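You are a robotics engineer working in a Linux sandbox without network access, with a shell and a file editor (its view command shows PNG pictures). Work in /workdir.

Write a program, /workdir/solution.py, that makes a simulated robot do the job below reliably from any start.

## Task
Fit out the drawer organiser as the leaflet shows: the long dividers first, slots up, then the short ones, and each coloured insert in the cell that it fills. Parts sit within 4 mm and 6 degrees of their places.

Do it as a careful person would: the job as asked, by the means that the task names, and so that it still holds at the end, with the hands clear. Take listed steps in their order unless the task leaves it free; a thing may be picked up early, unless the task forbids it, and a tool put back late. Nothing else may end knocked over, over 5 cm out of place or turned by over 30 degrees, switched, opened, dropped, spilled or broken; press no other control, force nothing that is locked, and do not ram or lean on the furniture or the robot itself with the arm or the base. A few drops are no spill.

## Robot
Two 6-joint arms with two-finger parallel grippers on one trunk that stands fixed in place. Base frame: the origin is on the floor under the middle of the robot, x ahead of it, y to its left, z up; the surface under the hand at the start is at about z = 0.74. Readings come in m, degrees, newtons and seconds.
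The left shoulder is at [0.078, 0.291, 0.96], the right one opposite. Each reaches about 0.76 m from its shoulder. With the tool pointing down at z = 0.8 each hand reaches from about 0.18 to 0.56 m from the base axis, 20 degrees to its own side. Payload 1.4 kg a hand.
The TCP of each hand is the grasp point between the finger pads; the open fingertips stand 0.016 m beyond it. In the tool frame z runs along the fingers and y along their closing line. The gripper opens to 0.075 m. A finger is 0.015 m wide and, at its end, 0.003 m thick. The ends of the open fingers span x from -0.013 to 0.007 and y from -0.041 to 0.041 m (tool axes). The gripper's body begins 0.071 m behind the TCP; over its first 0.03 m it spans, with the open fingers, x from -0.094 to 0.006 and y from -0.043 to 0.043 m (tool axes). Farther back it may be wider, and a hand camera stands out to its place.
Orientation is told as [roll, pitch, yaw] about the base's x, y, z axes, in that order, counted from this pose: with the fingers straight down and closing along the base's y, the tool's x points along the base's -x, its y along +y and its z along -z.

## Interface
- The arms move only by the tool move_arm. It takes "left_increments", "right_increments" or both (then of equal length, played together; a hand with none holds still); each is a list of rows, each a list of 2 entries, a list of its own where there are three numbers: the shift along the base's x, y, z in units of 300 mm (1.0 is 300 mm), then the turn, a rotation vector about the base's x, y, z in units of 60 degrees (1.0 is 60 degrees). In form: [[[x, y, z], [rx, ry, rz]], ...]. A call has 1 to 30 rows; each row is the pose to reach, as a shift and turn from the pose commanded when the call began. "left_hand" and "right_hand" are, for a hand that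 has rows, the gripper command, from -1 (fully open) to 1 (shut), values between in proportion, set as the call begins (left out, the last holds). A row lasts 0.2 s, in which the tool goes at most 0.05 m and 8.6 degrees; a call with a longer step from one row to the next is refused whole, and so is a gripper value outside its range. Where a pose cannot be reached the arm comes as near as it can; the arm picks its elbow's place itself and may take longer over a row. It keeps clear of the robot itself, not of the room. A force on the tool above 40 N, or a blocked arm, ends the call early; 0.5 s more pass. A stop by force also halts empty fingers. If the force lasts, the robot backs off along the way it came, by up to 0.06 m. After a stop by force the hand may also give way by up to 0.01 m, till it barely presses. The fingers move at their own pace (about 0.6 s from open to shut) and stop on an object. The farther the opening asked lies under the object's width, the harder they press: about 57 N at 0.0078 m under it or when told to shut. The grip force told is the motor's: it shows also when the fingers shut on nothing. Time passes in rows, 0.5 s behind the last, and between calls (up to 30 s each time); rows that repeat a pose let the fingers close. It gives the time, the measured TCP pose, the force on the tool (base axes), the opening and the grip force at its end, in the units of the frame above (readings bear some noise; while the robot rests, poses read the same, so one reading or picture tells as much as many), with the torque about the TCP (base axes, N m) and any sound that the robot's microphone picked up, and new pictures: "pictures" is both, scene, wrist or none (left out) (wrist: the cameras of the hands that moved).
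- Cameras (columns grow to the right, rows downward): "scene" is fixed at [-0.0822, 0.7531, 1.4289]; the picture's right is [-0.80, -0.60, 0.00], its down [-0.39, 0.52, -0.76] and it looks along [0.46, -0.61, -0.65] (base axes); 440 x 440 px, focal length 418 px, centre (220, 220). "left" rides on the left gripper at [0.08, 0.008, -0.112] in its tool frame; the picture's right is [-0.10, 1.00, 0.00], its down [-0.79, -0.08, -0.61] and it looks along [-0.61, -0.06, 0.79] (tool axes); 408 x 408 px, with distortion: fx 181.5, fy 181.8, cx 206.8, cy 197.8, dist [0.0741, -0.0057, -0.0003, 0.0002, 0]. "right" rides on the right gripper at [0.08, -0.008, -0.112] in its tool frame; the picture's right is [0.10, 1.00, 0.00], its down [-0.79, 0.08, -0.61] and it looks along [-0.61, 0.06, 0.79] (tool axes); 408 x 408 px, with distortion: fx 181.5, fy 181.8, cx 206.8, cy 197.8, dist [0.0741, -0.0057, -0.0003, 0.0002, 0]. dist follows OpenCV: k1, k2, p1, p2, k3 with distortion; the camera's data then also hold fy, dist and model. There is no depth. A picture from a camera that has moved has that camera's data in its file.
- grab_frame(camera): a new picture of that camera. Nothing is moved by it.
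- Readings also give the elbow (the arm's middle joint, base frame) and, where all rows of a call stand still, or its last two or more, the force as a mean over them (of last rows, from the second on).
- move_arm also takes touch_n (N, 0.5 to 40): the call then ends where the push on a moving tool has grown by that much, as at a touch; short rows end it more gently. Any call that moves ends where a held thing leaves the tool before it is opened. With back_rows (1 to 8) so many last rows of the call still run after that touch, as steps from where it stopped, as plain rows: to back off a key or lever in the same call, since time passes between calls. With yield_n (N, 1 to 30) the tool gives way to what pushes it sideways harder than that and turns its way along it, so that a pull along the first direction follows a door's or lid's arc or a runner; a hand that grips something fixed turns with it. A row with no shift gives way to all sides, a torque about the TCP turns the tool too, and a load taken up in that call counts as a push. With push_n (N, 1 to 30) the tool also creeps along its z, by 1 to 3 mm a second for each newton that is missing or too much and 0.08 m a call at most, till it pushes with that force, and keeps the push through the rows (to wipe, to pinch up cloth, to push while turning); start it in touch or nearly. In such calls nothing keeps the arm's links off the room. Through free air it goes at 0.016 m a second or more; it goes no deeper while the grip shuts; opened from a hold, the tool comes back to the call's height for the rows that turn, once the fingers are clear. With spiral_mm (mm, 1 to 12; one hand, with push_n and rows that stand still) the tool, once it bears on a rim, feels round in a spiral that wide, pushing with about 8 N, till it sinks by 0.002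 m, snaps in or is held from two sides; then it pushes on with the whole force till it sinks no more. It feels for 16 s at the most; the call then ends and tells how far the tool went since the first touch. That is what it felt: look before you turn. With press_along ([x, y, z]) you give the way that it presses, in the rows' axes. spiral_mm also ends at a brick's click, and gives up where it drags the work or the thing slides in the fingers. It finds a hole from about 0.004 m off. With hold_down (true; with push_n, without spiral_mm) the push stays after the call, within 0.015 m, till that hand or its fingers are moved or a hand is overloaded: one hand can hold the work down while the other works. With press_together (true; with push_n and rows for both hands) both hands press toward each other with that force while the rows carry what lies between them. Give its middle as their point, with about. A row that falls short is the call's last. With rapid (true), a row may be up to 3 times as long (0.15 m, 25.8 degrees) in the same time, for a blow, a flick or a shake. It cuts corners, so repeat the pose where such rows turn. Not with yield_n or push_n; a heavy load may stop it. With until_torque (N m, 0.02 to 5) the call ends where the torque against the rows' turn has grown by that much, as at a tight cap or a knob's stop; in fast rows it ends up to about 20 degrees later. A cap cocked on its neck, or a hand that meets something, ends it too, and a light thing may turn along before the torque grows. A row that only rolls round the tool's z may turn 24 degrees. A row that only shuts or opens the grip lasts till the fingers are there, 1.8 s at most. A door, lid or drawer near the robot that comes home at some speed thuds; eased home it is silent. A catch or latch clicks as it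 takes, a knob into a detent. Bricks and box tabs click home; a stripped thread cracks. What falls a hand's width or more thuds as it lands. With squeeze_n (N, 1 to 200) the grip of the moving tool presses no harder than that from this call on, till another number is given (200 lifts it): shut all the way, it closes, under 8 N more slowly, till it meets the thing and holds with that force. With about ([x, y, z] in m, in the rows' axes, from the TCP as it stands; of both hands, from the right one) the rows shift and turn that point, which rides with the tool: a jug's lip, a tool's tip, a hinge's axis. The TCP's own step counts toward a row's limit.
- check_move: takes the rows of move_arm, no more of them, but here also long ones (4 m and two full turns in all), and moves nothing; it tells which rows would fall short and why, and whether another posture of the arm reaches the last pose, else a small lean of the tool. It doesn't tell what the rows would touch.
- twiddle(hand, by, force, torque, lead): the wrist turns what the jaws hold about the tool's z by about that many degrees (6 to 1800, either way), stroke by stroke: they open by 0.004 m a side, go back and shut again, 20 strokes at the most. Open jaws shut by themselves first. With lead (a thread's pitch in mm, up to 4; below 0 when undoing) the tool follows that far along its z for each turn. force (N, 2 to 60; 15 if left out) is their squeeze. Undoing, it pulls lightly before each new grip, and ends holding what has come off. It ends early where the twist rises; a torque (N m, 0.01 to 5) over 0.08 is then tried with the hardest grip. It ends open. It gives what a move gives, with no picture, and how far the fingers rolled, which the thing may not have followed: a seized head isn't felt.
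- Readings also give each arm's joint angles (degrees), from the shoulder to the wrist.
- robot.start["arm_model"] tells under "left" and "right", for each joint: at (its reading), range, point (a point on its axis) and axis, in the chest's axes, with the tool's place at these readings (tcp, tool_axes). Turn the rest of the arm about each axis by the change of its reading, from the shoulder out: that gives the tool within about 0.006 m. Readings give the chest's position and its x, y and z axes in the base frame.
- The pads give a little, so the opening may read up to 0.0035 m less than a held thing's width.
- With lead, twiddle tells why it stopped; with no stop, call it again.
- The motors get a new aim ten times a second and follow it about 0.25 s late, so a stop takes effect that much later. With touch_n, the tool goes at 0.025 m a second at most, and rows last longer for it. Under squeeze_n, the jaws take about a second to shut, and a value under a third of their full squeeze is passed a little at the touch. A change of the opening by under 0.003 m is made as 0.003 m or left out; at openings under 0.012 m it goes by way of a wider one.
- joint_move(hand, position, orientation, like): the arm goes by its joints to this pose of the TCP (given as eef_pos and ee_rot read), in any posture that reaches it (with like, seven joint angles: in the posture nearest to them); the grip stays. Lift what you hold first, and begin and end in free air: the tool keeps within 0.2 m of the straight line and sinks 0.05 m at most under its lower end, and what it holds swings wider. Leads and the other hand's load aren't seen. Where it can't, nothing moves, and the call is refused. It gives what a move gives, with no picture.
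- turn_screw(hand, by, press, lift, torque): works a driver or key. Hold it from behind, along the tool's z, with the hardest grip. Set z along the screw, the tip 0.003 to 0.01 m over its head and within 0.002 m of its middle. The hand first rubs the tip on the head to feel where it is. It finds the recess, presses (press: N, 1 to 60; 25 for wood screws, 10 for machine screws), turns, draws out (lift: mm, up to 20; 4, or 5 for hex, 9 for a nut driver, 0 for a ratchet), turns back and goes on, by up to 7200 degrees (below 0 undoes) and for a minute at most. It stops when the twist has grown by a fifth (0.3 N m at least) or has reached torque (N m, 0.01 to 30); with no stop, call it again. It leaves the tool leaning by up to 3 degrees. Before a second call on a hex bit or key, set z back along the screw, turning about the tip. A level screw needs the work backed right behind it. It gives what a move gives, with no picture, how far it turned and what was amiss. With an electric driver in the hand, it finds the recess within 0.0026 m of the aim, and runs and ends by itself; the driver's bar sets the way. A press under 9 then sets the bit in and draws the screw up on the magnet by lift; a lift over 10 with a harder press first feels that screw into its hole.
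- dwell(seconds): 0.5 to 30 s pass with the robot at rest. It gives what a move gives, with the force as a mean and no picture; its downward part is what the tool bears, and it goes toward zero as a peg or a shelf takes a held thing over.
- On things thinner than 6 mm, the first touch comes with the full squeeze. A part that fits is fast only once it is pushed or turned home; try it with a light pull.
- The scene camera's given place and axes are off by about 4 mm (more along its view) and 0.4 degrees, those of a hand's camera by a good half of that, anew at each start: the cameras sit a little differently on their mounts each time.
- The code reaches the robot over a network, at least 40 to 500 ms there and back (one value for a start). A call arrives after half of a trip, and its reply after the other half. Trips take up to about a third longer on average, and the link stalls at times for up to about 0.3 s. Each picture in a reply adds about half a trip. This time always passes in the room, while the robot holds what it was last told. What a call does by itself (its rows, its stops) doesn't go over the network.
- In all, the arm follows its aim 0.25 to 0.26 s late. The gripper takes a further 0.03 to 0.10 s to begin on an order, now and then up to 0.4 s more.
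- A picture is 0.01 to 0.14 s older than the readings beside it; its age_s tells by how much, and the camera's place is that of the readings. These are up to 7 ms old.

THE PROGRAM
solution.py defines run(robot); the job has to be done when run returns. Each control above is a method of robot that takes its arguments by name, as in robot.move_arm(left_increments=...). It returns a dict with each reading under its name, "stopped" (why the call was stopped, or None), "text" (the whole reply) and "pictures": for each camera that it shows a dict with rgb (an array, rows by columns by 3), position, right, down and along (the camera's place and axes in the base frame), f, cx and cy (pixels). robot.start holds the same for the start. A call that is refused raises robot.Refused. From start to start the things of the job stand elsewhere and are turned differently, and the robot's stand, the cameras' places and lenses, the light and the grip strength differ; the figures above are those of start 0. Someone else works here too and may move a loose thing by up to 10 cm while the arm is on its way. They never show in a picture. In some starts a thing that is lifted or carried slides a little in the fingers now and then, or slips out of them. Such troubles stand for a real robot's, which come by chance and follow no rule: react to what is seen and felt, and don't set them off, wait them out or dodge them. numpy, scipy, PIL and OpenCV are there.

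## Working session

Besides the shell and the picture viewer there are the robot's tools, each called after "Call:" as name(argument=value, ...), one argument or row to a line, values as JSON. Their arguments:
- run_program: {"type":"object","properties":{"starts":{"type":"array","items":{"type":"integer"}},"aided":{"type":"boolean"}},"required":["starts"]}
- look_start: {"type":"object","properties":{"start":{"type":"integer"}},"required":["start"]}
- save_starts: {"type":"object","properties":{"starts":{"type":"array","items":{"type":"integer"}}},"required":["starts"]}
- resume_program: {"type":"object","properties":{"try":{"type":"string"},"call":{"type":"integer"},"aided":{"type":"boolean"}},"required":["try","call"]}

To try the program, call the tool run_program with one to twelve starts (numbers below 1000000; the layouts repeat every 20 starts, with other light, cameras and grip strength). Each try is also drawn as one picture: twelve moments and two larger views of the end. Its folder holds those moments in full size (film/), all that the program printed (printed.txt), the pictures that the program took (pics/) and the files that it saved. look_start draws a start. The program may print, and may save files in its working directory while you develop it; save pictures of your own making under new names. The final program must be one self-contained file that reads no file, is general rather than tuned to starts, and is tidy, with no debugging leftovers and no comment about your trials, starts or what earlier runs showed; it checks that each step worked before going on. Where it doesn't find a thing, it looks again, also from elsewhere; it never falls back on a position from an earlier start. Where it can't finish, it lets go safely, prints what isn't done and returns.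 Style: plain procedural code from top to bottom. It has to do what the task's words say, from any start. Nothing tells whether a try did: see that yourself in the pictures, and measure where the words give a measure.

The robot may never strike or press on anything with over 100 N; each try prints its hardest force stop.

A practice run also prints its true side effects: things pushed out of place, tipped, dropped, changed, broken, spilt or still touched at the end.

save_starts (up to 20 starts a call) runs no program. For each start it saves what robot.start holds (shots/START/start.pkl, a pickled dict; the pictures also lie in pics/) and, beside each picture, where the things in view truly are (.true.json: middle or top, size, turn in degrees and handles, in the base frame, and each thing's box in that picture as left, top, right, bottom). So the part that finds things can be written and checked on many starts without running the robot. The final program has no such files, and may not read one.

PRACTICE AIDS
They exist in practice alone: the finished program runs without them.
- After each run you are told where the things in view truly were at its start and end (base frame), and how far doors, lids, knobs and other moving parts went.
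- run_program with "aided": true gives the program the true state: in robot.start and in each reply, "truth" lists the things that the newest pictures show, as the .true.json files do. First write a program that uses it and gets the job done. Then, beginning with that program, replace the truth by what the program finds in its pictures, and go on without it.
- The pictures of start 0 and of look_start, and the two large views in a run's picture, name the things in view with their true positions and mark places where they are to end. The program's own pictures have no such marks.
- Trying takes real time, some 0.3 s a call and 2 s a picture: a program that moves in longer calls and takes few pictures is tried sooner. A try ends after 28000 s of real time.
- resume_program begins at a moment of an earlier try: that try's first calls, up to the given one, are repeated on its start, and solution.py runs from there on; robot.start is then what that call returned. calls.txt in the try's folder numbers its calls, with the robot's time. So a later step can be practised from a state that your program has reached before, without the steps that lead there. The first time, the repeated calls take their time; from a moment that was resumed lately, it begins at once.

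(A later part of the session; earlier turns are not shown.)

Call:
run_program(
  starts=[0,1,3,4,6,7,9,10,11,13,15,16],
  aided=true,
)

```text
start 0: the program ran to its end; ended at 359 s after 187 calls; force stops 0; side effects: none; picture: runs/029_start0/film.png
truly, at the start (base frame, m): bamboo case middle [0.383, 0.053, 0.769], turned -89.0 degrees; long divider middle [0.437, 0.495, 0.774], turned -9.0 degrees; long divider middle [0.429, 0.447, 0.774], turned 171.0 degrees; short divider middle [0.421, 0.4, 0.774], turned -9.0 degrees; short divider middle [0.413, 0.353, 0.774], turned -9.0 degrees; short divider middle [0.405, 0.305, 0.774], turned 171.0 degrees; red insert middle [0.388, -0.225, 0.783], turned -133.0 degrees; yellow insert middle [0.538, -0.366, 0.783], turned 140.0 degrees; green insert middle [0.381, -0.341, 0.783], turned 123.0 degrees; blue insert middle [0.565, -0.217, 0.78], turned 82.0 degrees; bin board middle [0.424, -0.25, 0.744], turned -92.0 degrees; divider board middle [0.421, 0.4, 0.752], turned -99.0 degrees; leaflet middle [0.722, 0.057, 0.873], turned -90.0 degrees
truly, at the end (base frame, m): bamboo case middle [0.383, 0.053, 0.769], turned -89.0 degrees; long divider middle [0.437, 0.495, 0.774], turned -9.0 degrees; long divider middle [0.429, 0.447, 0.774], turned 171.0 degrees; short divider middle [0.421, 0.4, 0.774], turned -9.0 degrees; short divider middle [0.383, 0.081, 0.773], turned 1.0 degrees; short divider middle [0.406, 0.305, 0.774], turned 171.0 degrees; red insert middle [0.388, -0.225, 0.783], turned -133.0 degrees; yellow insert middle [0.538, -0.366, 0.783], turned 140.0 degrees; green insert middle [0.303, -0.056, 0.782], turned -90.0 degrees; blue insert middle [0.565, -0.217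, 0.78], turned 82.0 degrees; bin board middle [0.424, -0.25, 0.744], turned -92.0 degrees; divider board middle [0.421, 0.4, 0.752], turned -99.0 degrees

start 1: the program ran to its end; ended at 322 s after 169 calls; force stops 0; side effects: none; picture: runs/029_start1/film.png
truly, at the start (base frame, m): bamboo case middle [0.466, -0.138, 0.769], turned -94.0 degrees; long divider middle [0.428, 0.293, 0.774], turned -5.0 degrees; long divider middle [0.423, 0.245, 0.774], turned 175.0 degrees; short divider middle [0.419, 0.198, 0.774], turned -5.0 degrees; short divider middle [0.415, 0.15, 0.774], turned -5.0 degrees; short divider middle [0.411, 0.102, 0.774], turned 175.0 degrees; red insert middle [0.376, -0.394, 0.783], turned 109.0 degrees; yellow insert middle [0.553, -0.573, 0.783], turned 104.0 degrees; green insert middle [0.417, -0.522, 0.783], turned -68.0 degrees; blue insert middle [0.488, -0.384, 0.783], turned -75.0 degrees; divider board middle [0.419, 0.198, 0.752], turned -95.0 degrees; bin board middle [0.444, -0.481, 0.744], turned -81.0 degrees
truly, at the end (base frame, m): bamboo case middle [0.466, -0.138, 0.769], turned -94.0 degrees; long divider middle [0.428, 0.293, 0.774], turned -5.0 degrees; long divider middle [0.423, 0.245, 0.774], turned 175.0 degrees; short divider middle [0.419, 0.198, 0.774], turned -5.0 degrees; short divider middle [0.415, 0.15, 0.774], turned -5.0 degrees; short divider middle [0.468, -0.109, 0.773], turned -4.0 degrees; red insert middle [0.376, -0.394, 0.783], turned 109.0 degrees; yellow insert middle [0.447, -0.15, 0.782], turned -94.0 degrees; green insert middle [0.417, -0.522, 0.783], turned -68.0 degrees; blue insert middle [0.488, -0.384, 0.783], turned -75.0 degrees; divider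 board middle [0.419, 0.198, 0.752], turned -95.0 degrees; bin board middle [0.444, -0.481, 0.744], turned -81.0 degrees; leaflet middle [0.721, -0.145, 0.873], turned -93.0 degrees

start 3: the program ran to its end; ended at 381 s after 201 calls; force stops 0; side effects: none; picture: runs/029_start3/film.png
truly, at the start (base frame, m): bamboo case middle [0.414, -0.024, 0.769], turned -92.0 degrees; long divider middle [0.399, 0.408, 0.774], turned 7.0 degrees; long divider middle [0.405, 0.361, 0.774], turned -173.0 degrees; short divider middle [0.41, 0.313, 0.774], turned 7.0 degrees; short divider middle [0.416, 0.265, 0.774], turned 7.0 degrees; short divider middle [0.421, 0.218, 0.774], turned -173.0 degrees; red insert middle [0.407, -0.355, 0.783], turned -172.0 degrees; yellow insert middle [0.538, -0.363, 0.783], turned 46.0 degrees; green insert middle [0.288, -0.454, 0.778], turned -56.0 degrees; blue insert middle [0.512, -0.259, 0.783], turned -17.0 degrees; bin board middle [0.444, -0.374, 0.744], turned -80.0 degrees; divider board middle [0.41, 0.313, 0.752], turned -83.0 degrees
truly, at the end (base frame, m): bamboo case middle [0.414, -0.024, 0.769], turned -92.0 degrees; long divider middle [0.399, 0.408, 0.774], turned 7.0 degrees; long divider middle [0.405, 0.361, 0.774], turned -173.0 degrees; short divider middle [0.415, 0.005, 0.773], turned -2.0 degrees; short divider middle [0.426, 0.177, 0.765], turned 8.0 degrees; short divider middle [0.421, 0.217, 0.774], turned -173.0 degrees; red insert middle [0.483, 0.101, 0.782], turned 88.0 degrees; yellow insert middle [0.538, -0.363, 0.783], turned 46.0 degrees; green insert middle [0.288, -0.454, 0.778], turned -56.0 degrees; blue insert middle [0.512, -0.259, 0.783], turned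 -17.0 degrees; divider board middle [0.41, 0.313, 0.752], turned -83.0 degrees; bin board middle [0.444, -0.374, 0.744], turned -80.0 degrees

start 4: the program ran to its end; ended at 430 s after 229 calls; force stops 0; side effects: none; picture: runs/029_start4/film.png
truly, at the start (base frame, m): bamboo case middle [0.402, 0.073, 0.769], turned -5.0 degrees; long divider middle [0.401, 0.493, 0.774], turned 0.0 degrees; long divider middle [0.402, 0.445, 0.774], turned -180.0 degrees; short divider middle [0.402, 0.397, 0.774], turned 0.0 degrees; short divider middle [0.402, 0.349, 0.774], turned 0.0 degrees; short divider middle [0.402, 0.301, 0.774], turned -180.0 degrees; red insert middle [0.42, -0.359, 0.783], turned 2.0 degrees; yellow insert middle [0.506, -0.316, 0.783], turned 111.0 degrees; green insert middle [0.342, -0.371, 0.783], turned 104.0 degrees; blue insert middle [0.472, -0.157, 0.783], turned 159.0 degrees; bin board middle [0.402, -0.267, 0.744], turned -83.0 degrees; divider board middle [0.402, 0.397, 0.752], turned -90.0 degrees
truly, at the end (base frame, m): bamboo case middle [0.402, 0.073, 0.769], turned -5.0 degrees; long divider middle [0.398, 0.535, 0.748], turned 0.0 degrees; long divider middle [0.404, 0.092, 0.773], turned -5.0 degrees; short divider middle [0.402, 0.397, 0.774], turned 0.0 degrees; short divider middle [0.402, 0.349, 0.774], turned 0.0 degrees; short divider middle [0.402, 0.301, 0.774], turned -180.0 degrees; red insert middle [0.42, -0.359, 0.783], turned 2.0 degrees; yellow insert middle [0.506, -0.316, 0.783], turned 111.0 degrees; green insert middle [0.497, -0.019, 0.782], turned 176.0 degrees; blue insert middle [0.472, -0.157, 0.783], turned 159.0 degrees; bin board middle [0.402, -0.267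, 0.744], turned -83.0 degrees; divider board middle [0.402, 0.397, 0.752], turned -90.0 degrees

start 6: the program ran to its end; ended at 411 s after 215 calls; force stops 0; side effects: none; picture: runs/029_start6/film.png
truly, at the start (base frame, m): bamboo case middle [0.52, 0.041, 0.769], turned -174.0 degrees; long divider middle [0.512, 0.431, 0.774], turned 5.0 degrees; long divider middle [0.516, 0.383, 0.774], turned -175.0 degrees; short divider middle [0.521, 0.335, 0.774], turned 5.0 degrees; short divider middle [0.526, 0.287, 0.774], turned 5.0 degrees; short divider middle [0.53, 0.24, 0.774], turned -175.0 degrees; red insert middle [0.484, -0.229, 0.783], turned -95.0 degrees; yellow insert middle [0.62, -0.363, 0.783], turned -24.0 degrees; green insert middle [0.485, -0.374, 0.783], turned -98.0 degrees; blue insert middle [0.584, -0.219, 0.783], turned 125.0 degrees; divider board middle [0.521, 0.335, 0.752], turned -85.0 degrees; bin board middle [0.556, -0.294, 0.744], turned -76.0 degrees
truly, at the end (base frame, m): bamboo case middle [0.519, 0.041, 0.769], turned -174.0 degrees; long divider middle [0.512, 0.096, 0.773], turned -174.0 degrees; long divider middle [0.517, 0.179, 0.765], turned -175.0 degrees; short divider middle [0.521, 0.335, 0.774], turned 5.0 degrees; short divider middle [0.526, 0.287, 0.774], turned 5.0 degrees; short divider middle [0.53, 0.24, 0.774], turned -175.0 degrees; red insert middle [0.484, -0.229, 0.783], turned -95.0 degrees; yellow insert middle [0.62, -0.363, 0.783], turned -24.0 degrees; green insert middle [0.405, 0.112, 0.782], turned 6.0 degrees; blue insert middle [0.584, -0.219, 0.783], turned 125.0 degrees; divider board middle [0.521, 0.335, 0.752], turned -85.0 degrees; bin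 board middle [0.556, -0.294, 0.744], turned -76.0 degrees

start 7: the program ran to its end; ended at 424 s after 198 calls; force stops 0; side effects: none; picture: runs/029_start7/film.png
truly, at the start (base frame, m): bamboo case middle [0.461, -0.054, 0.769], turned -172.0 degrees; long divider middle [0.485, 0.386, 0.774], turned -4.0 degrees; long divider middle [0.481, 0.338, 0.774], turned 176.0 degrees; short divider middle [0.478, 0.29, 0.774], turned -4.0 degrees; short divider middle [0.474, 0.242, 0.774], turned -4.0 degrees; short divider middle [0.471, 0.195, 0.774], turned 176.0 degrees; red insert middle [0.454, -0.261, 0.783], turned -166.0 degrees; yellow insert middle [0.57, -0.309, 0.783], turned 25.0 degrees; green insert middle [0.333, -0.36, 0.782], turned 43.0 degrees; blue insert middle [0.428, -0.424, 0.783], turned -152.0 degrees; bin board middle [0.473, -0.361, 0.744], turned -104.0 degrees; divider board middle [0.478, 0.29, 0.752], turned -94.0 degrees
truly, at the end (base frame, m): bamboo case middle [0.461, -0.054, 0.769], turned -172.0 degrees; long divider middle [0.464, -0.073, 0.773], turned -172.0 degrees; long divider middle [0.468, 0.22, 0.774], turned 175.0 degrees; short divider middle [0.478, 0.291, 0.774], turned -4.0 degrees; short divider middle [0.474, 0.243, 0.774], turned -4.0 degrees; short divider middle [0.471, 0.195, 0.774], turned 176.0 degrees; red insert middle [0.454, -0.261, 0.783], turned -166.0 degrees; yellow insert middle [0.57, -0.309, 0.783], turned 25.0 degrees; green insert middle [0.344, 0.015, 0.782], turned 9.0 degrees; blue insert middle [0.428, -0.424, 0.783], turned -152.0 degrees; divider board middle [0.478, 0.291, 0.752], turned -94.0 degrees; bin board middle [0.473, -0.361, 0.744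], turned -104.0 degrees

start 9: the program ran to its end; ended at 1050 s after 695 calls; force stops 0; side effects: none; picture: runs/029_start9/film.png
truly, at the start (base frame, m): bamboo case middle [0.395, 0.009, 0.769], turned 11.0 degrees; long divider middle [0.438, 0.432, 0.774], turned -17.0 degrees; long divider middle [0.424, 0.386, 0.774], turned 163.0 degrees; short divider middle [0.41, 0.34, 0.774], turned -17.0 degrees; short divider middle [0.396, 0.294, 0.774], turned -17.0 degrees; short divider middle [0.382, 0.248, 0.774], turned 163.0 degrees; red insert middle [0.432, -0.238, 0.783], turned -104.0 degrees; yellow insert middle [0.462, -0.379, 0.783], turned 96.0 degrees; green insert middle [0.298, -0.406, 0.781], turned 173.0 degrees; blue insert middle [0.353, -0.326, 0.783], turned 178.0 degrees; divider board middle [0.41, 0.34, 0.752], turned -107.0 degrees; bin board middle [0.444, -0.342, 0.744], turned -97.0 degrees
truly, at the end (base frame, m): bamboo case middle [0.392, -0.065, 0.769], turned 12.0 degrees; long divider middle [0.397, -0.08, 0.751], turned -12.0 degrees; long divider middle [0.405, -0.119, 0.777], turned -6.0 degrees; short divider middle [0.381, 0.248, 0.774], turned 163.0 degrees; red insert middle [0.432, -0.238, 0.783], turned -104.0 degrees; yellow insert middle [0.462, -0.379, 0.783], turned 96.0 degrees; green insert middle [0.298, -0.406, 0.781], turned 173.0 degrees; blue insert middle [0.353, -0.326, 0.783], turned 178.0 degrees; divider board middle [0.41, 0.34, 0.752], turned -107.0 degrees; bin board middle [0.444, -0.342, 0.744], turned -97.0 degrees

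start 10: the program ran to its end; ended at 463 s after 252 calls; force stops 0; side effects: none; picture: runs/029_start10/film.png
truly, at the start (base frame, m): bamboo case middle [0.556, -0.174, 0.769], turned -4.0 degrees; long divider middle [0.567, 0.313, 0.774], turned -8.0 degrees; long divider middle [0.561, 0.265, 0.774], turned 172.0 degrees; short divider middle [0.554, 0.218, 0.774], turned -8.0 degrees; short divider middle [0.548, 0.17, 0.774], turned -8.0 degrees; short divider middle [0.542, 0.122, 0.774], turned 172.0 degrees; red insert middle [0.534, -0.368, 0.783], turned -98.0 degrees; yellow insert middle [0.671, -0.522, 0.783], turned 144.0 degrees; green insert middle [0.557, -0.542, 0.783], turned -49.0 degrees; blue insert middle [0.672, -0.379, 0.783], turned -25.0 degrees; divider board middle [0.554, 0.218, 0.752], turned -98.0 degrees
truly, at the end (base frame, m): bamboo case middle [0.556, -0.174, 0.769], turned -4.0 degrees; long divider middle [0.567, 0.313, 0.774], turned -8.0 degrees; long divider middle [0.561, 0.265, 0.774], turned 172.0 degrees; short divider middle [0.554, 0.218, 0.774], turned -8.0 degrees; short divider middle [0.548, 0.17, 0.774], turned -8.0 degrees; short divider middle [0.527, -0.173, 0.773], turned 86.0 degrees; red insert middle [0.534, -0.368, 0.783], turned -98.0 degrees; yellow insert middle [0.567, -0.193, 0.782], turned 176.0 degrees; green insert middle [0.557, -0.542, 0.783], turned -49.0 degrees; blue insert middle [0.672, -0.379, 0.783], turned -25.0 degrees; divider board middle [0.554, 0.218, 0.752], turned -98.0 degrees; bin board middle [0.581, -0.445, 0.744], turned -89.0 degrees

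start 11: the program ran to its end; ended at 367 s after 190 calls; force stops 0; side effects: none; picture: runs/029_start11/film.png
truly, at the start (base frame, m): bamboo case middle [0.404, -0.096, 0.769], turned -178.0 degrees; long divider middle [0.436, 0.331, 0.774], turned -2.0 degrees; long divider middle [0.434, 0.283, 0.774], turned 178.0 degrees; short divider middle [0.433, 0.235, 0.774], turned -2.0 degrees; short divider middle [0.432, 0.187, 0.774], turned -2.0 degrees; short divider middle [0.43, 0.139, 0.774], turned 178.0 degrees; red insert middle [0.304, -0.326, 0.783], turned -140.0 degrees; yellow insert middle [0.498, -0.529, 0.783], turned 62.0 degrees; green insert middle [0.317, -0.504, 0.783], turned 29.0 degrees; blue insert middle [0.51, -0.416, 0.783], turned 175.0 degrees; divider board middle [0.433, 0.235, 0.752], turned -92.0 degrees; bin board middle [0.406, -0.419, 0.744], turned -107.0 degrees
truly, at the end (base frame, m): bamboo case middle [0.404, -0.096, 0.769], turned -178.0 degrees; long divider middle [0.436, 0.331, 0.774], turned -2.0 degrees; long divider middle [0.404, -0.116, 0.773], turned -178.0 degrees; short divider middle [0.433, 0.235, 0.774], turned -2.0 degrees; short divider middle [0.432, 0.187, 0.774], turned -2.0 degrees; short divider middle [0.43, 0.139, 0.774], turned 178.0 degrees; red insert middle [0.304, -0.326, 0.783], turned -140.0 degrees; yellow insert middle [0.498, -0.529, 0.783], turned 62.0 degrees; green insert middle [0.317, -0.504, 0.783], turned 29.0 degrees; blue insert middle [0.465, -0.009, 0.782], turned -177.0 degrees; divider board middle [0.433, 0.235, 0.752], turned -92.0 degrees; bin board middle [0.406, -0.419, 0.744], turned -107.0 degrees; leaflet middle [0.718, -0.09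, 0.873], turned -90.0 degrees

start 13: the program ran to its end; ended at 373 s after 200 calls; force stops 0; side effects: none; picture: runs/029_start13/film.png
truly, at the start (base frame, m): bamboo case middle [0.478, -0.021, 0.769], turned -87.0 degrees; long divider middle [0.419, 0.41, 0.774], turned -2.0 degrees; long divider middle [0.418, 0.362, 0.774], turned 178.0 degrees; short divider middle [0.416, 0.314, 0.774], turned -2.0 degrees; short divider middle [0.415, 0.266, 0.774], turned -2.0 degrees; short divider middle [0.414, 0.218, 0.774], turned 178.0 degrees; red insert middle [0.296, -0.269, 0.781], turned 18.0 degrees; yellow insert middle [0.477, -0.391, 0.783], turned -58.0 degrees; green insert middle [0.342, -0.448, 0.783], turned 100.0 degrees; blue insert middle [0.453, -0.255, 0.783], turned 100.0 degrees; divider board middle [0.416, 0.314, 0.752], turned -92.0 degrees; bin board middle [0.428, -0.351, 0.744], turned -94.0 degrees; leaflet middle [0.725, -0.036, 0.873], turned -89.0 degrees
truly, at the end (base frame, m): bamboo case middle [0.478, -0.021, 0.769], turned -87.0 degrees; long divider middle [0.419, 0.41, 0.774], turned -2.0 degrees; long divider middle [0.418, 0.362, 0.774], turned 178.0 degrees; short divider middle [0.477, 0.008, 0.773], turned 3.0 degrees; short divider middle [0.411, 0.266, 0.774], turned -2.0 degrees; short divider middle [0.414, 0.218, 0.774], turned 178.0 degrees; red insert middle [0.535, 0.109, 0.782], turned 88.0 degrees; yellow insert middle [0.477, -0.391, 0.783], turned -58.0 degrees; green insert middle [0.342, -0.448, 0.783], turned 100.0 degrees; blue insert middle [0.453, -0.255, 0.783], turned 100.0 degrees; divider board middle [0.416, 0.314, 0.752], turned -92.0 degrees; bin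 board middle [0.428, -0.351, 0.744], turned -94.0 degrees

start 15: the program ran to its end; ended at 684 s after 303 calls; force stops 0; side effects: none; picture: runs/029_start15/film.png
truly, at the start (base frame, m): bamboo case middle [0.507, -0.033, 0.769], turned -82.0 degrees; long divider middle [0.532, 0.398, 0.774], turned 1.0 degrees; long divider middle [0.533, 0.35, 0.774], turned -179.0 degrees; short divider middle [0.534, 0.302, 0.774], turned 1.0 degrees; short divider middle [0.535, 0.254, 0.774], turned 1.0 degrees; short divider middle [0.536, 0.206, 0.774], turned -179.0 degrees; red insert middle [0.392, -0.291, 0.783], turned -126.0 degrees; yellow insert middle [0.621, -0.46, 0.781], turned -99.0 degrees; green insert middle [0.403, -0.44, 0.783], turned 7.0 degrees; blue insert middle [0.557, -0.285, 0.783], turned -30.0 degrees; bin board middle [0.499, -0.371, 0.744], turned -102.0 degrees; divider board middle [0.534, 0.302, 0.752], turned -89.0 degrees
truly, at the end (base frame, m): bamboo case middle [0.507, -0.033, 0.769], turned -82.0 degrees; long divider middle [0.532, 0.398, 0.774], turned 1.0 degrees; long divider middle [0.533, 0.35, 0.774], turned -179.0 degrees; short divider middle [0.503, -0.005, 0.773], turned 8.0 degrees; short divider middle [0.535, 0.254, 0.774], turned 1.0 degrees; short divider middle [0.536, 0.206, 0.774], turned -179.0 degrees; red insert middle [0.571, -0.088, 0.772], turned -8.0 degrees; yellow insert middle [0.621, -0.46, 0.781], turned -99.0 degrees; green insert middle [0.403, -0.44, 0.783], turned 7.0 degrees; blue insert middle [0.557, -0.285, 0.783], turned -30.0 degrees; bin board middle [0.499, -0.371, 0.744], turned -102.0 degrees; divider board middle [0.534, 0.302, 0.752],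 turned -89.0 degrees

start 16: the program ran to its end; ended at 366 s after 186 calls; force stops 0; side effects: none; picture: runs/029_start16/film.png
truly, at the start (base frame, m): bamboo case middle [0.451, -0.124, 0.769], turned -88.0 degrees; long divider middle [0.455, 0.302, 0.774], turned -2.0 degrees; long divider middle [0.454, 0.254, 0.774], turned 178.0 degrees; short divider middle [0.453, 0.206, 0.774], turned -2.0 degrees; short divider middle [0.451, 0.158, 0.774], turned -2.0 degrees; short divider middle [0.45, 0.11, 0.774], turned 178.0 degrees; red insert middle [0.467, -0.395, 0.783], turned -41.0 degrees; yellow insert middle [0.557, -0.565, 0.783], turned 138.0 degrees; green insert middle [0.442, -0.518, 0.783], turned -125.0 degrees; blue insert middle [0.589, -0.369, 0.783], turned 25.0 degrees; divider board middle [0.453, 0.206, 0.752], turned -92.0 degrees; bin board middle [0.469, -0.45, 0.744], turned -100.0 degrees
truly, at the end (base frame, m): bamboo case middle [0.451, -0.124, 0.769], turned -88.0 degrees; long divider middle [0.455, 0.302, 0.774], turned -2.0 degrees; long divider middle [0.454, 0.254, 0.774], turned 178.0 degrees; short divider middle [0.453, 0.206, 0.774], turned -2.0 degrees; short divider middle [0.45, -0.095, 0.773], turned 2.0 degrees; short divider middle [0.45, 0.11, 0.774], turned 178.0 degrees; red insert middle [0.512, 0.005, 0.782], turned -89.0 degrees; yellow insert middle [0.557, -0.565, 0.783], turned 138.0 degrees; green insert middle [0.442, -0.518, 0.783], turned -125.0 degrees; blue insert middle [0.589, -0.369, 0.783], turned 25.0 degrees; divider board middle [0.453, 0.206, 0.752], turned -92.0 degrees; bin board middle [0.469, -0.45, 0.744], turned -100.0 degrees
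```

```bash
cd /workdir && ls && python3 summ.py 029 2>&1 | head -150
```

```text
all_truth.txt
an1.py
an2.py
an3.py
build.py
cal
col.py
core.py
dbg.py
dev_common.py
dev_drop.py
dev_jit.py
dev_resume.py
dev_run.py
dev_settle.py
dev_survey.py
dev_x.py
e1.py
e2.py
e3.py
e4.py
e5.py
explib.py
fits.pkl
fits0.pkl
ik.py
kin.py
loc.pkl
mont.py
o1.txt
o2.txt
pics
postures.pkl
runs
shots
solution.py
src
src_ctx2
src_ctx3
src_ctx4
src_ctx5
src_ctx6
src_run026
start0
sub.py
summ.py
t1.py
t10.py
t11.py
t12.py
t13.py
t14.py
t15.py
t16.py
t17.py
t18.py
t2.py
t20.py
t21.py
t22.py
t3.py
t30.py
t31.py
t32.py
t33.py
t34.py
t35.py
t36.py
t37.py
t38.py
t39.py
t4.py
t40.py
t41.py
t42.py
t43.py
t44.py
t45.py
t5.py
t6.py
t7.py
t8.py
t9.py
v
vis0.py
xargs
029_start0 PRINT DROP short3 0.6 [short is not where it should be]@49 {FOUND short3 [386. 170. 797.] hd -12 lean 14 off 1 -12.0 14}@68 s3L PRINT DROP green 0.0 [green is not where it should be]@119 {FOUND green [ 394. -331. 780.] hd 123 lean 2 off 3 123.0 0}@139 gnR RESULT CHECK ([774, 774, 774, 773, 774], [783, 780, 783, 782]) open 0 | 187 calls, 568s, ns0
029_start1 PRINT DROP short4 0.3 > s4L PRINT DROP yellow 0.0 [yellow is not where it should be]@103 {FOUND yellow [ 548. -565. 780.] hd -78 lean 0 off 4 101.0 0}@124 ywR RESULT CHECK ([774, 774, 774, 774, 773], [783, 783, 782, 783]) open 0 | 169 calls, 455s, ns1
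029_start3 PRINT DROP short3 0.3 [short is not where it should be]@54 {FOUND short3 [426. 177. 764.] hd 8 lean 0 off 1 8.0 0}@75 s2L PRINT DROP red 0.3 [red is not where it should be]@127 {FOUND red [ 387. -245. 778.] hd -12 lean 7 off 2 168.0 8}@150 rdR RESULT CHECK ([774, 774, 773, 765, 774], [782, 783, 783, 778]) open 0 | 201 calls, 546s, ns2
029_start4 PRINT DROP long0 0.0 [long is not where it should be]@52 {FOUND long0 [398. 537. 749.] hd 1 lean 102 off 2 0.0 102}@77 > > l1L PRINT DROP green 0.0 [green is not where it should be]@160 {FOUND green [ 338. -374. 781.] hd 104 lean 2 off 3 104.0 0}@182 gnR RESULT CHECK ([748, 773, 774, 774, 774], [783, 783, 783, 782]) open 0 | 229 calls, 621s, ns3
029_start6 PRINT DROP long1 0.6 [long is not where it should be]@49 {FOUND long1 [517. 180. 764.] hd -175 lean 0 off 2 -175.0 0}@69 > l0R PRINT DROP green 1.0 [green is not where it should be]@148 {FOUND green [ 484. -374. 781.] hd -98 lean 2 off 2 -98.0 0}@166 gnR RESULT CHECK ([773, 765, 774, 774, 774], [783, 783, 783, 782]) open 0 | 215 calls, 606s, ns0
029_start7 PRINT DROP long1 0.3 [long is not where it should be]@48 {FOUND long1 [468. 221. 774.] hd 176 lean 0 off 1 175.0 0}@66 > l0R PRINT DROP green 1.0 [green is not where it should be]@130 {FOUND green [ 317. -344. 777.] hd -133 lean 6 off 3 47.0 8}@149 gnR RESULT CHECK ([773, 774, 774, 774, 774], [783, 783, 783, 782]) open 0 | 198 calls, 613s, ns1
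029_start9 PRINT DROP long0 1.0 [long is not where it should be]@53 {FOUND long0 [399. -7. 749.] hd -14 lean 90 off 2 -14.0 90}@72 l1L l1R(2/2@118) l1R(2/2@175) l1R l1R l1R(2/2@306) l1R l1R l1R l1R l1R l1L(4/4@556) {MOVED bamboo case [0.396, 0.01, 0.769] 11.0 [0.378, -0.007, 0.812] 11.0}@667 {MOVED bamboo case [0.378, -0.007, 0.812] 11.0 [0.386, -0.007, 0.81] 11.0}@669 {MOVED bamboo case [0.386, -0.007, 0.81] 11.0 [0.403, -0.045, 0.8] 16.0}@672 {MOVED bamboo case [0.403, -0.045, 0.8] 16.0 [0.409, -0.04, 0.803] 16.0}@673 [l1R 1/0 case is not where it should be]@675 {MOVED bamboo case [0.409, -0.04, 0.804] 16.0 [0.399, -0.047, 0.824] 15.0}@679 {MOVED bamboo case [0.399, -0.047, 0.824] 15.0 [0.394, -0.055, 0.812] 15.0}@680 {SETDOWN long1}@680 {MOVED bamboo case [0.394, -0.055, 0.812] 15.0 [0.392, -0.065, 0.769] 12.0}@681 PRINT not done: a long divider is not in its place PRINT not done: a green insert is not in its place !!ValueError: matmul: Input operand 1 does not have enough dimensions (has 0, gufunc core wi RESULT CHECK ([751, 777, 774, 774, 774], [783, 783, 783, 781]) open 2 | 695 calls, 1289s, ns3
029_start10 PRINT DROP short4 0.3 [short is not where it should be]@52 {FOUND short4 [541. 37. 764.] hd 172 lean 0 off 1 172.0 0}@71 > s4R [yellow has moved]@136 PRINT DROP yellow 0.0 [yellow is not where it should be]@163 {FOUND yellow [ 668. -522. 781.] hd 144 lean 0 off 5 144.0 0}@201 ywR RESULT CHECK ([774, 774, 774, 774, 773], [783, 783, 782, 783]) open 0 | 252 calls, 664s, ns0
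029_start11 PRINT DROP long1 0.0 [long is not where it should be]@50 {FOUND long1 [437. 284. 774.] hd 178 lean 0 off 3 178.0 0}@69 l1L PRINT DROP blue 0.0 [blue is not where it should be]@120 {FOUND blue [ 510. -417. 781.] hd 180 lean 0 off 4 180.0 0}@144 beR RESULT CHECK ([774, 773, 774, 774, 774], [783, 782, 783, 783]) open 0 | 190 calls, 570s, ns4
029_start13 PRINT DROP short3 0.0 [short is not where it should be]@45 {FOUND short3 [412. 267. 774.] hd -2 lean 0 off 1 -2.0 0}@64 s2L PRINT DROP red 1.0 [red is not where it should be]@122 {FOUND red [494. -40. 780.] hd 76 lean 1 off 2 76.0 0}@141 rdL(2/1@152) RESULT CHECK ([774, 774, 773, 774, 774], [782, 783, 783, 783]) open 0 | 200 calls, 595s, ns2
029_start15 PRINT DROP short2 0.3 s2L PRINT DROP red 0.6 [red is not where it should be]@95 {FOUND red [572. -88. 771.] hd -108 lean 90 off 2 -8.0 90}@120 [red is not where it should be]@120 {FOUND red [572. -88. 771.] hd 50 lean 90 off 2 -8.0 90}@147 [red is not where it should be]@147 {FOUND red [572. -88. 770.] hd 1 lean 91 off 2 -8.0 90}@186 [red is not where it should be]@186 {FOUND red [573. -88. 771.] hd -64 lean 91 off 2 -8.0 90}@204 [red is not where it should be]@204 {FOUND red [571. -88. 771.] hd -72 lean 92 off 1 -8.0 90}@231 [red is not where it should be]@231 {FOUND red [573. -88. 770.] hd 74 lean 90 off 2 -8.0 90}@251 [red is not where it should be]@251 {FOUND red [573. -88. 770.] hd -32 lean 90 off 2 -8.0 90}@291 PRINT not done: a red insert is not in its place RESULT CHECK ([774, 774, 773, 774, 774], [772, 783, 781, 783]) open 1 | 303 calls, 877s, ns0
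029_start16 PRINT DROP short3 1.0 [short is not where it should be]@53 {FOUND short3 [ 439. -121. 798.] hd -3 lean 14 off 2 -3.0 14}@71 s3R PRINT DROP red 0.0 [red is not where it should be]@120 {FOUND red [ 456. -385. 780.] hd 140 lean 0 off 3 -40.0 0}@139 rdR RESULT CHECK ([774, 774, 774, 773, 774], [782, 783, 783, 783]) open 0 | 186 calls, 565s, ns1
```

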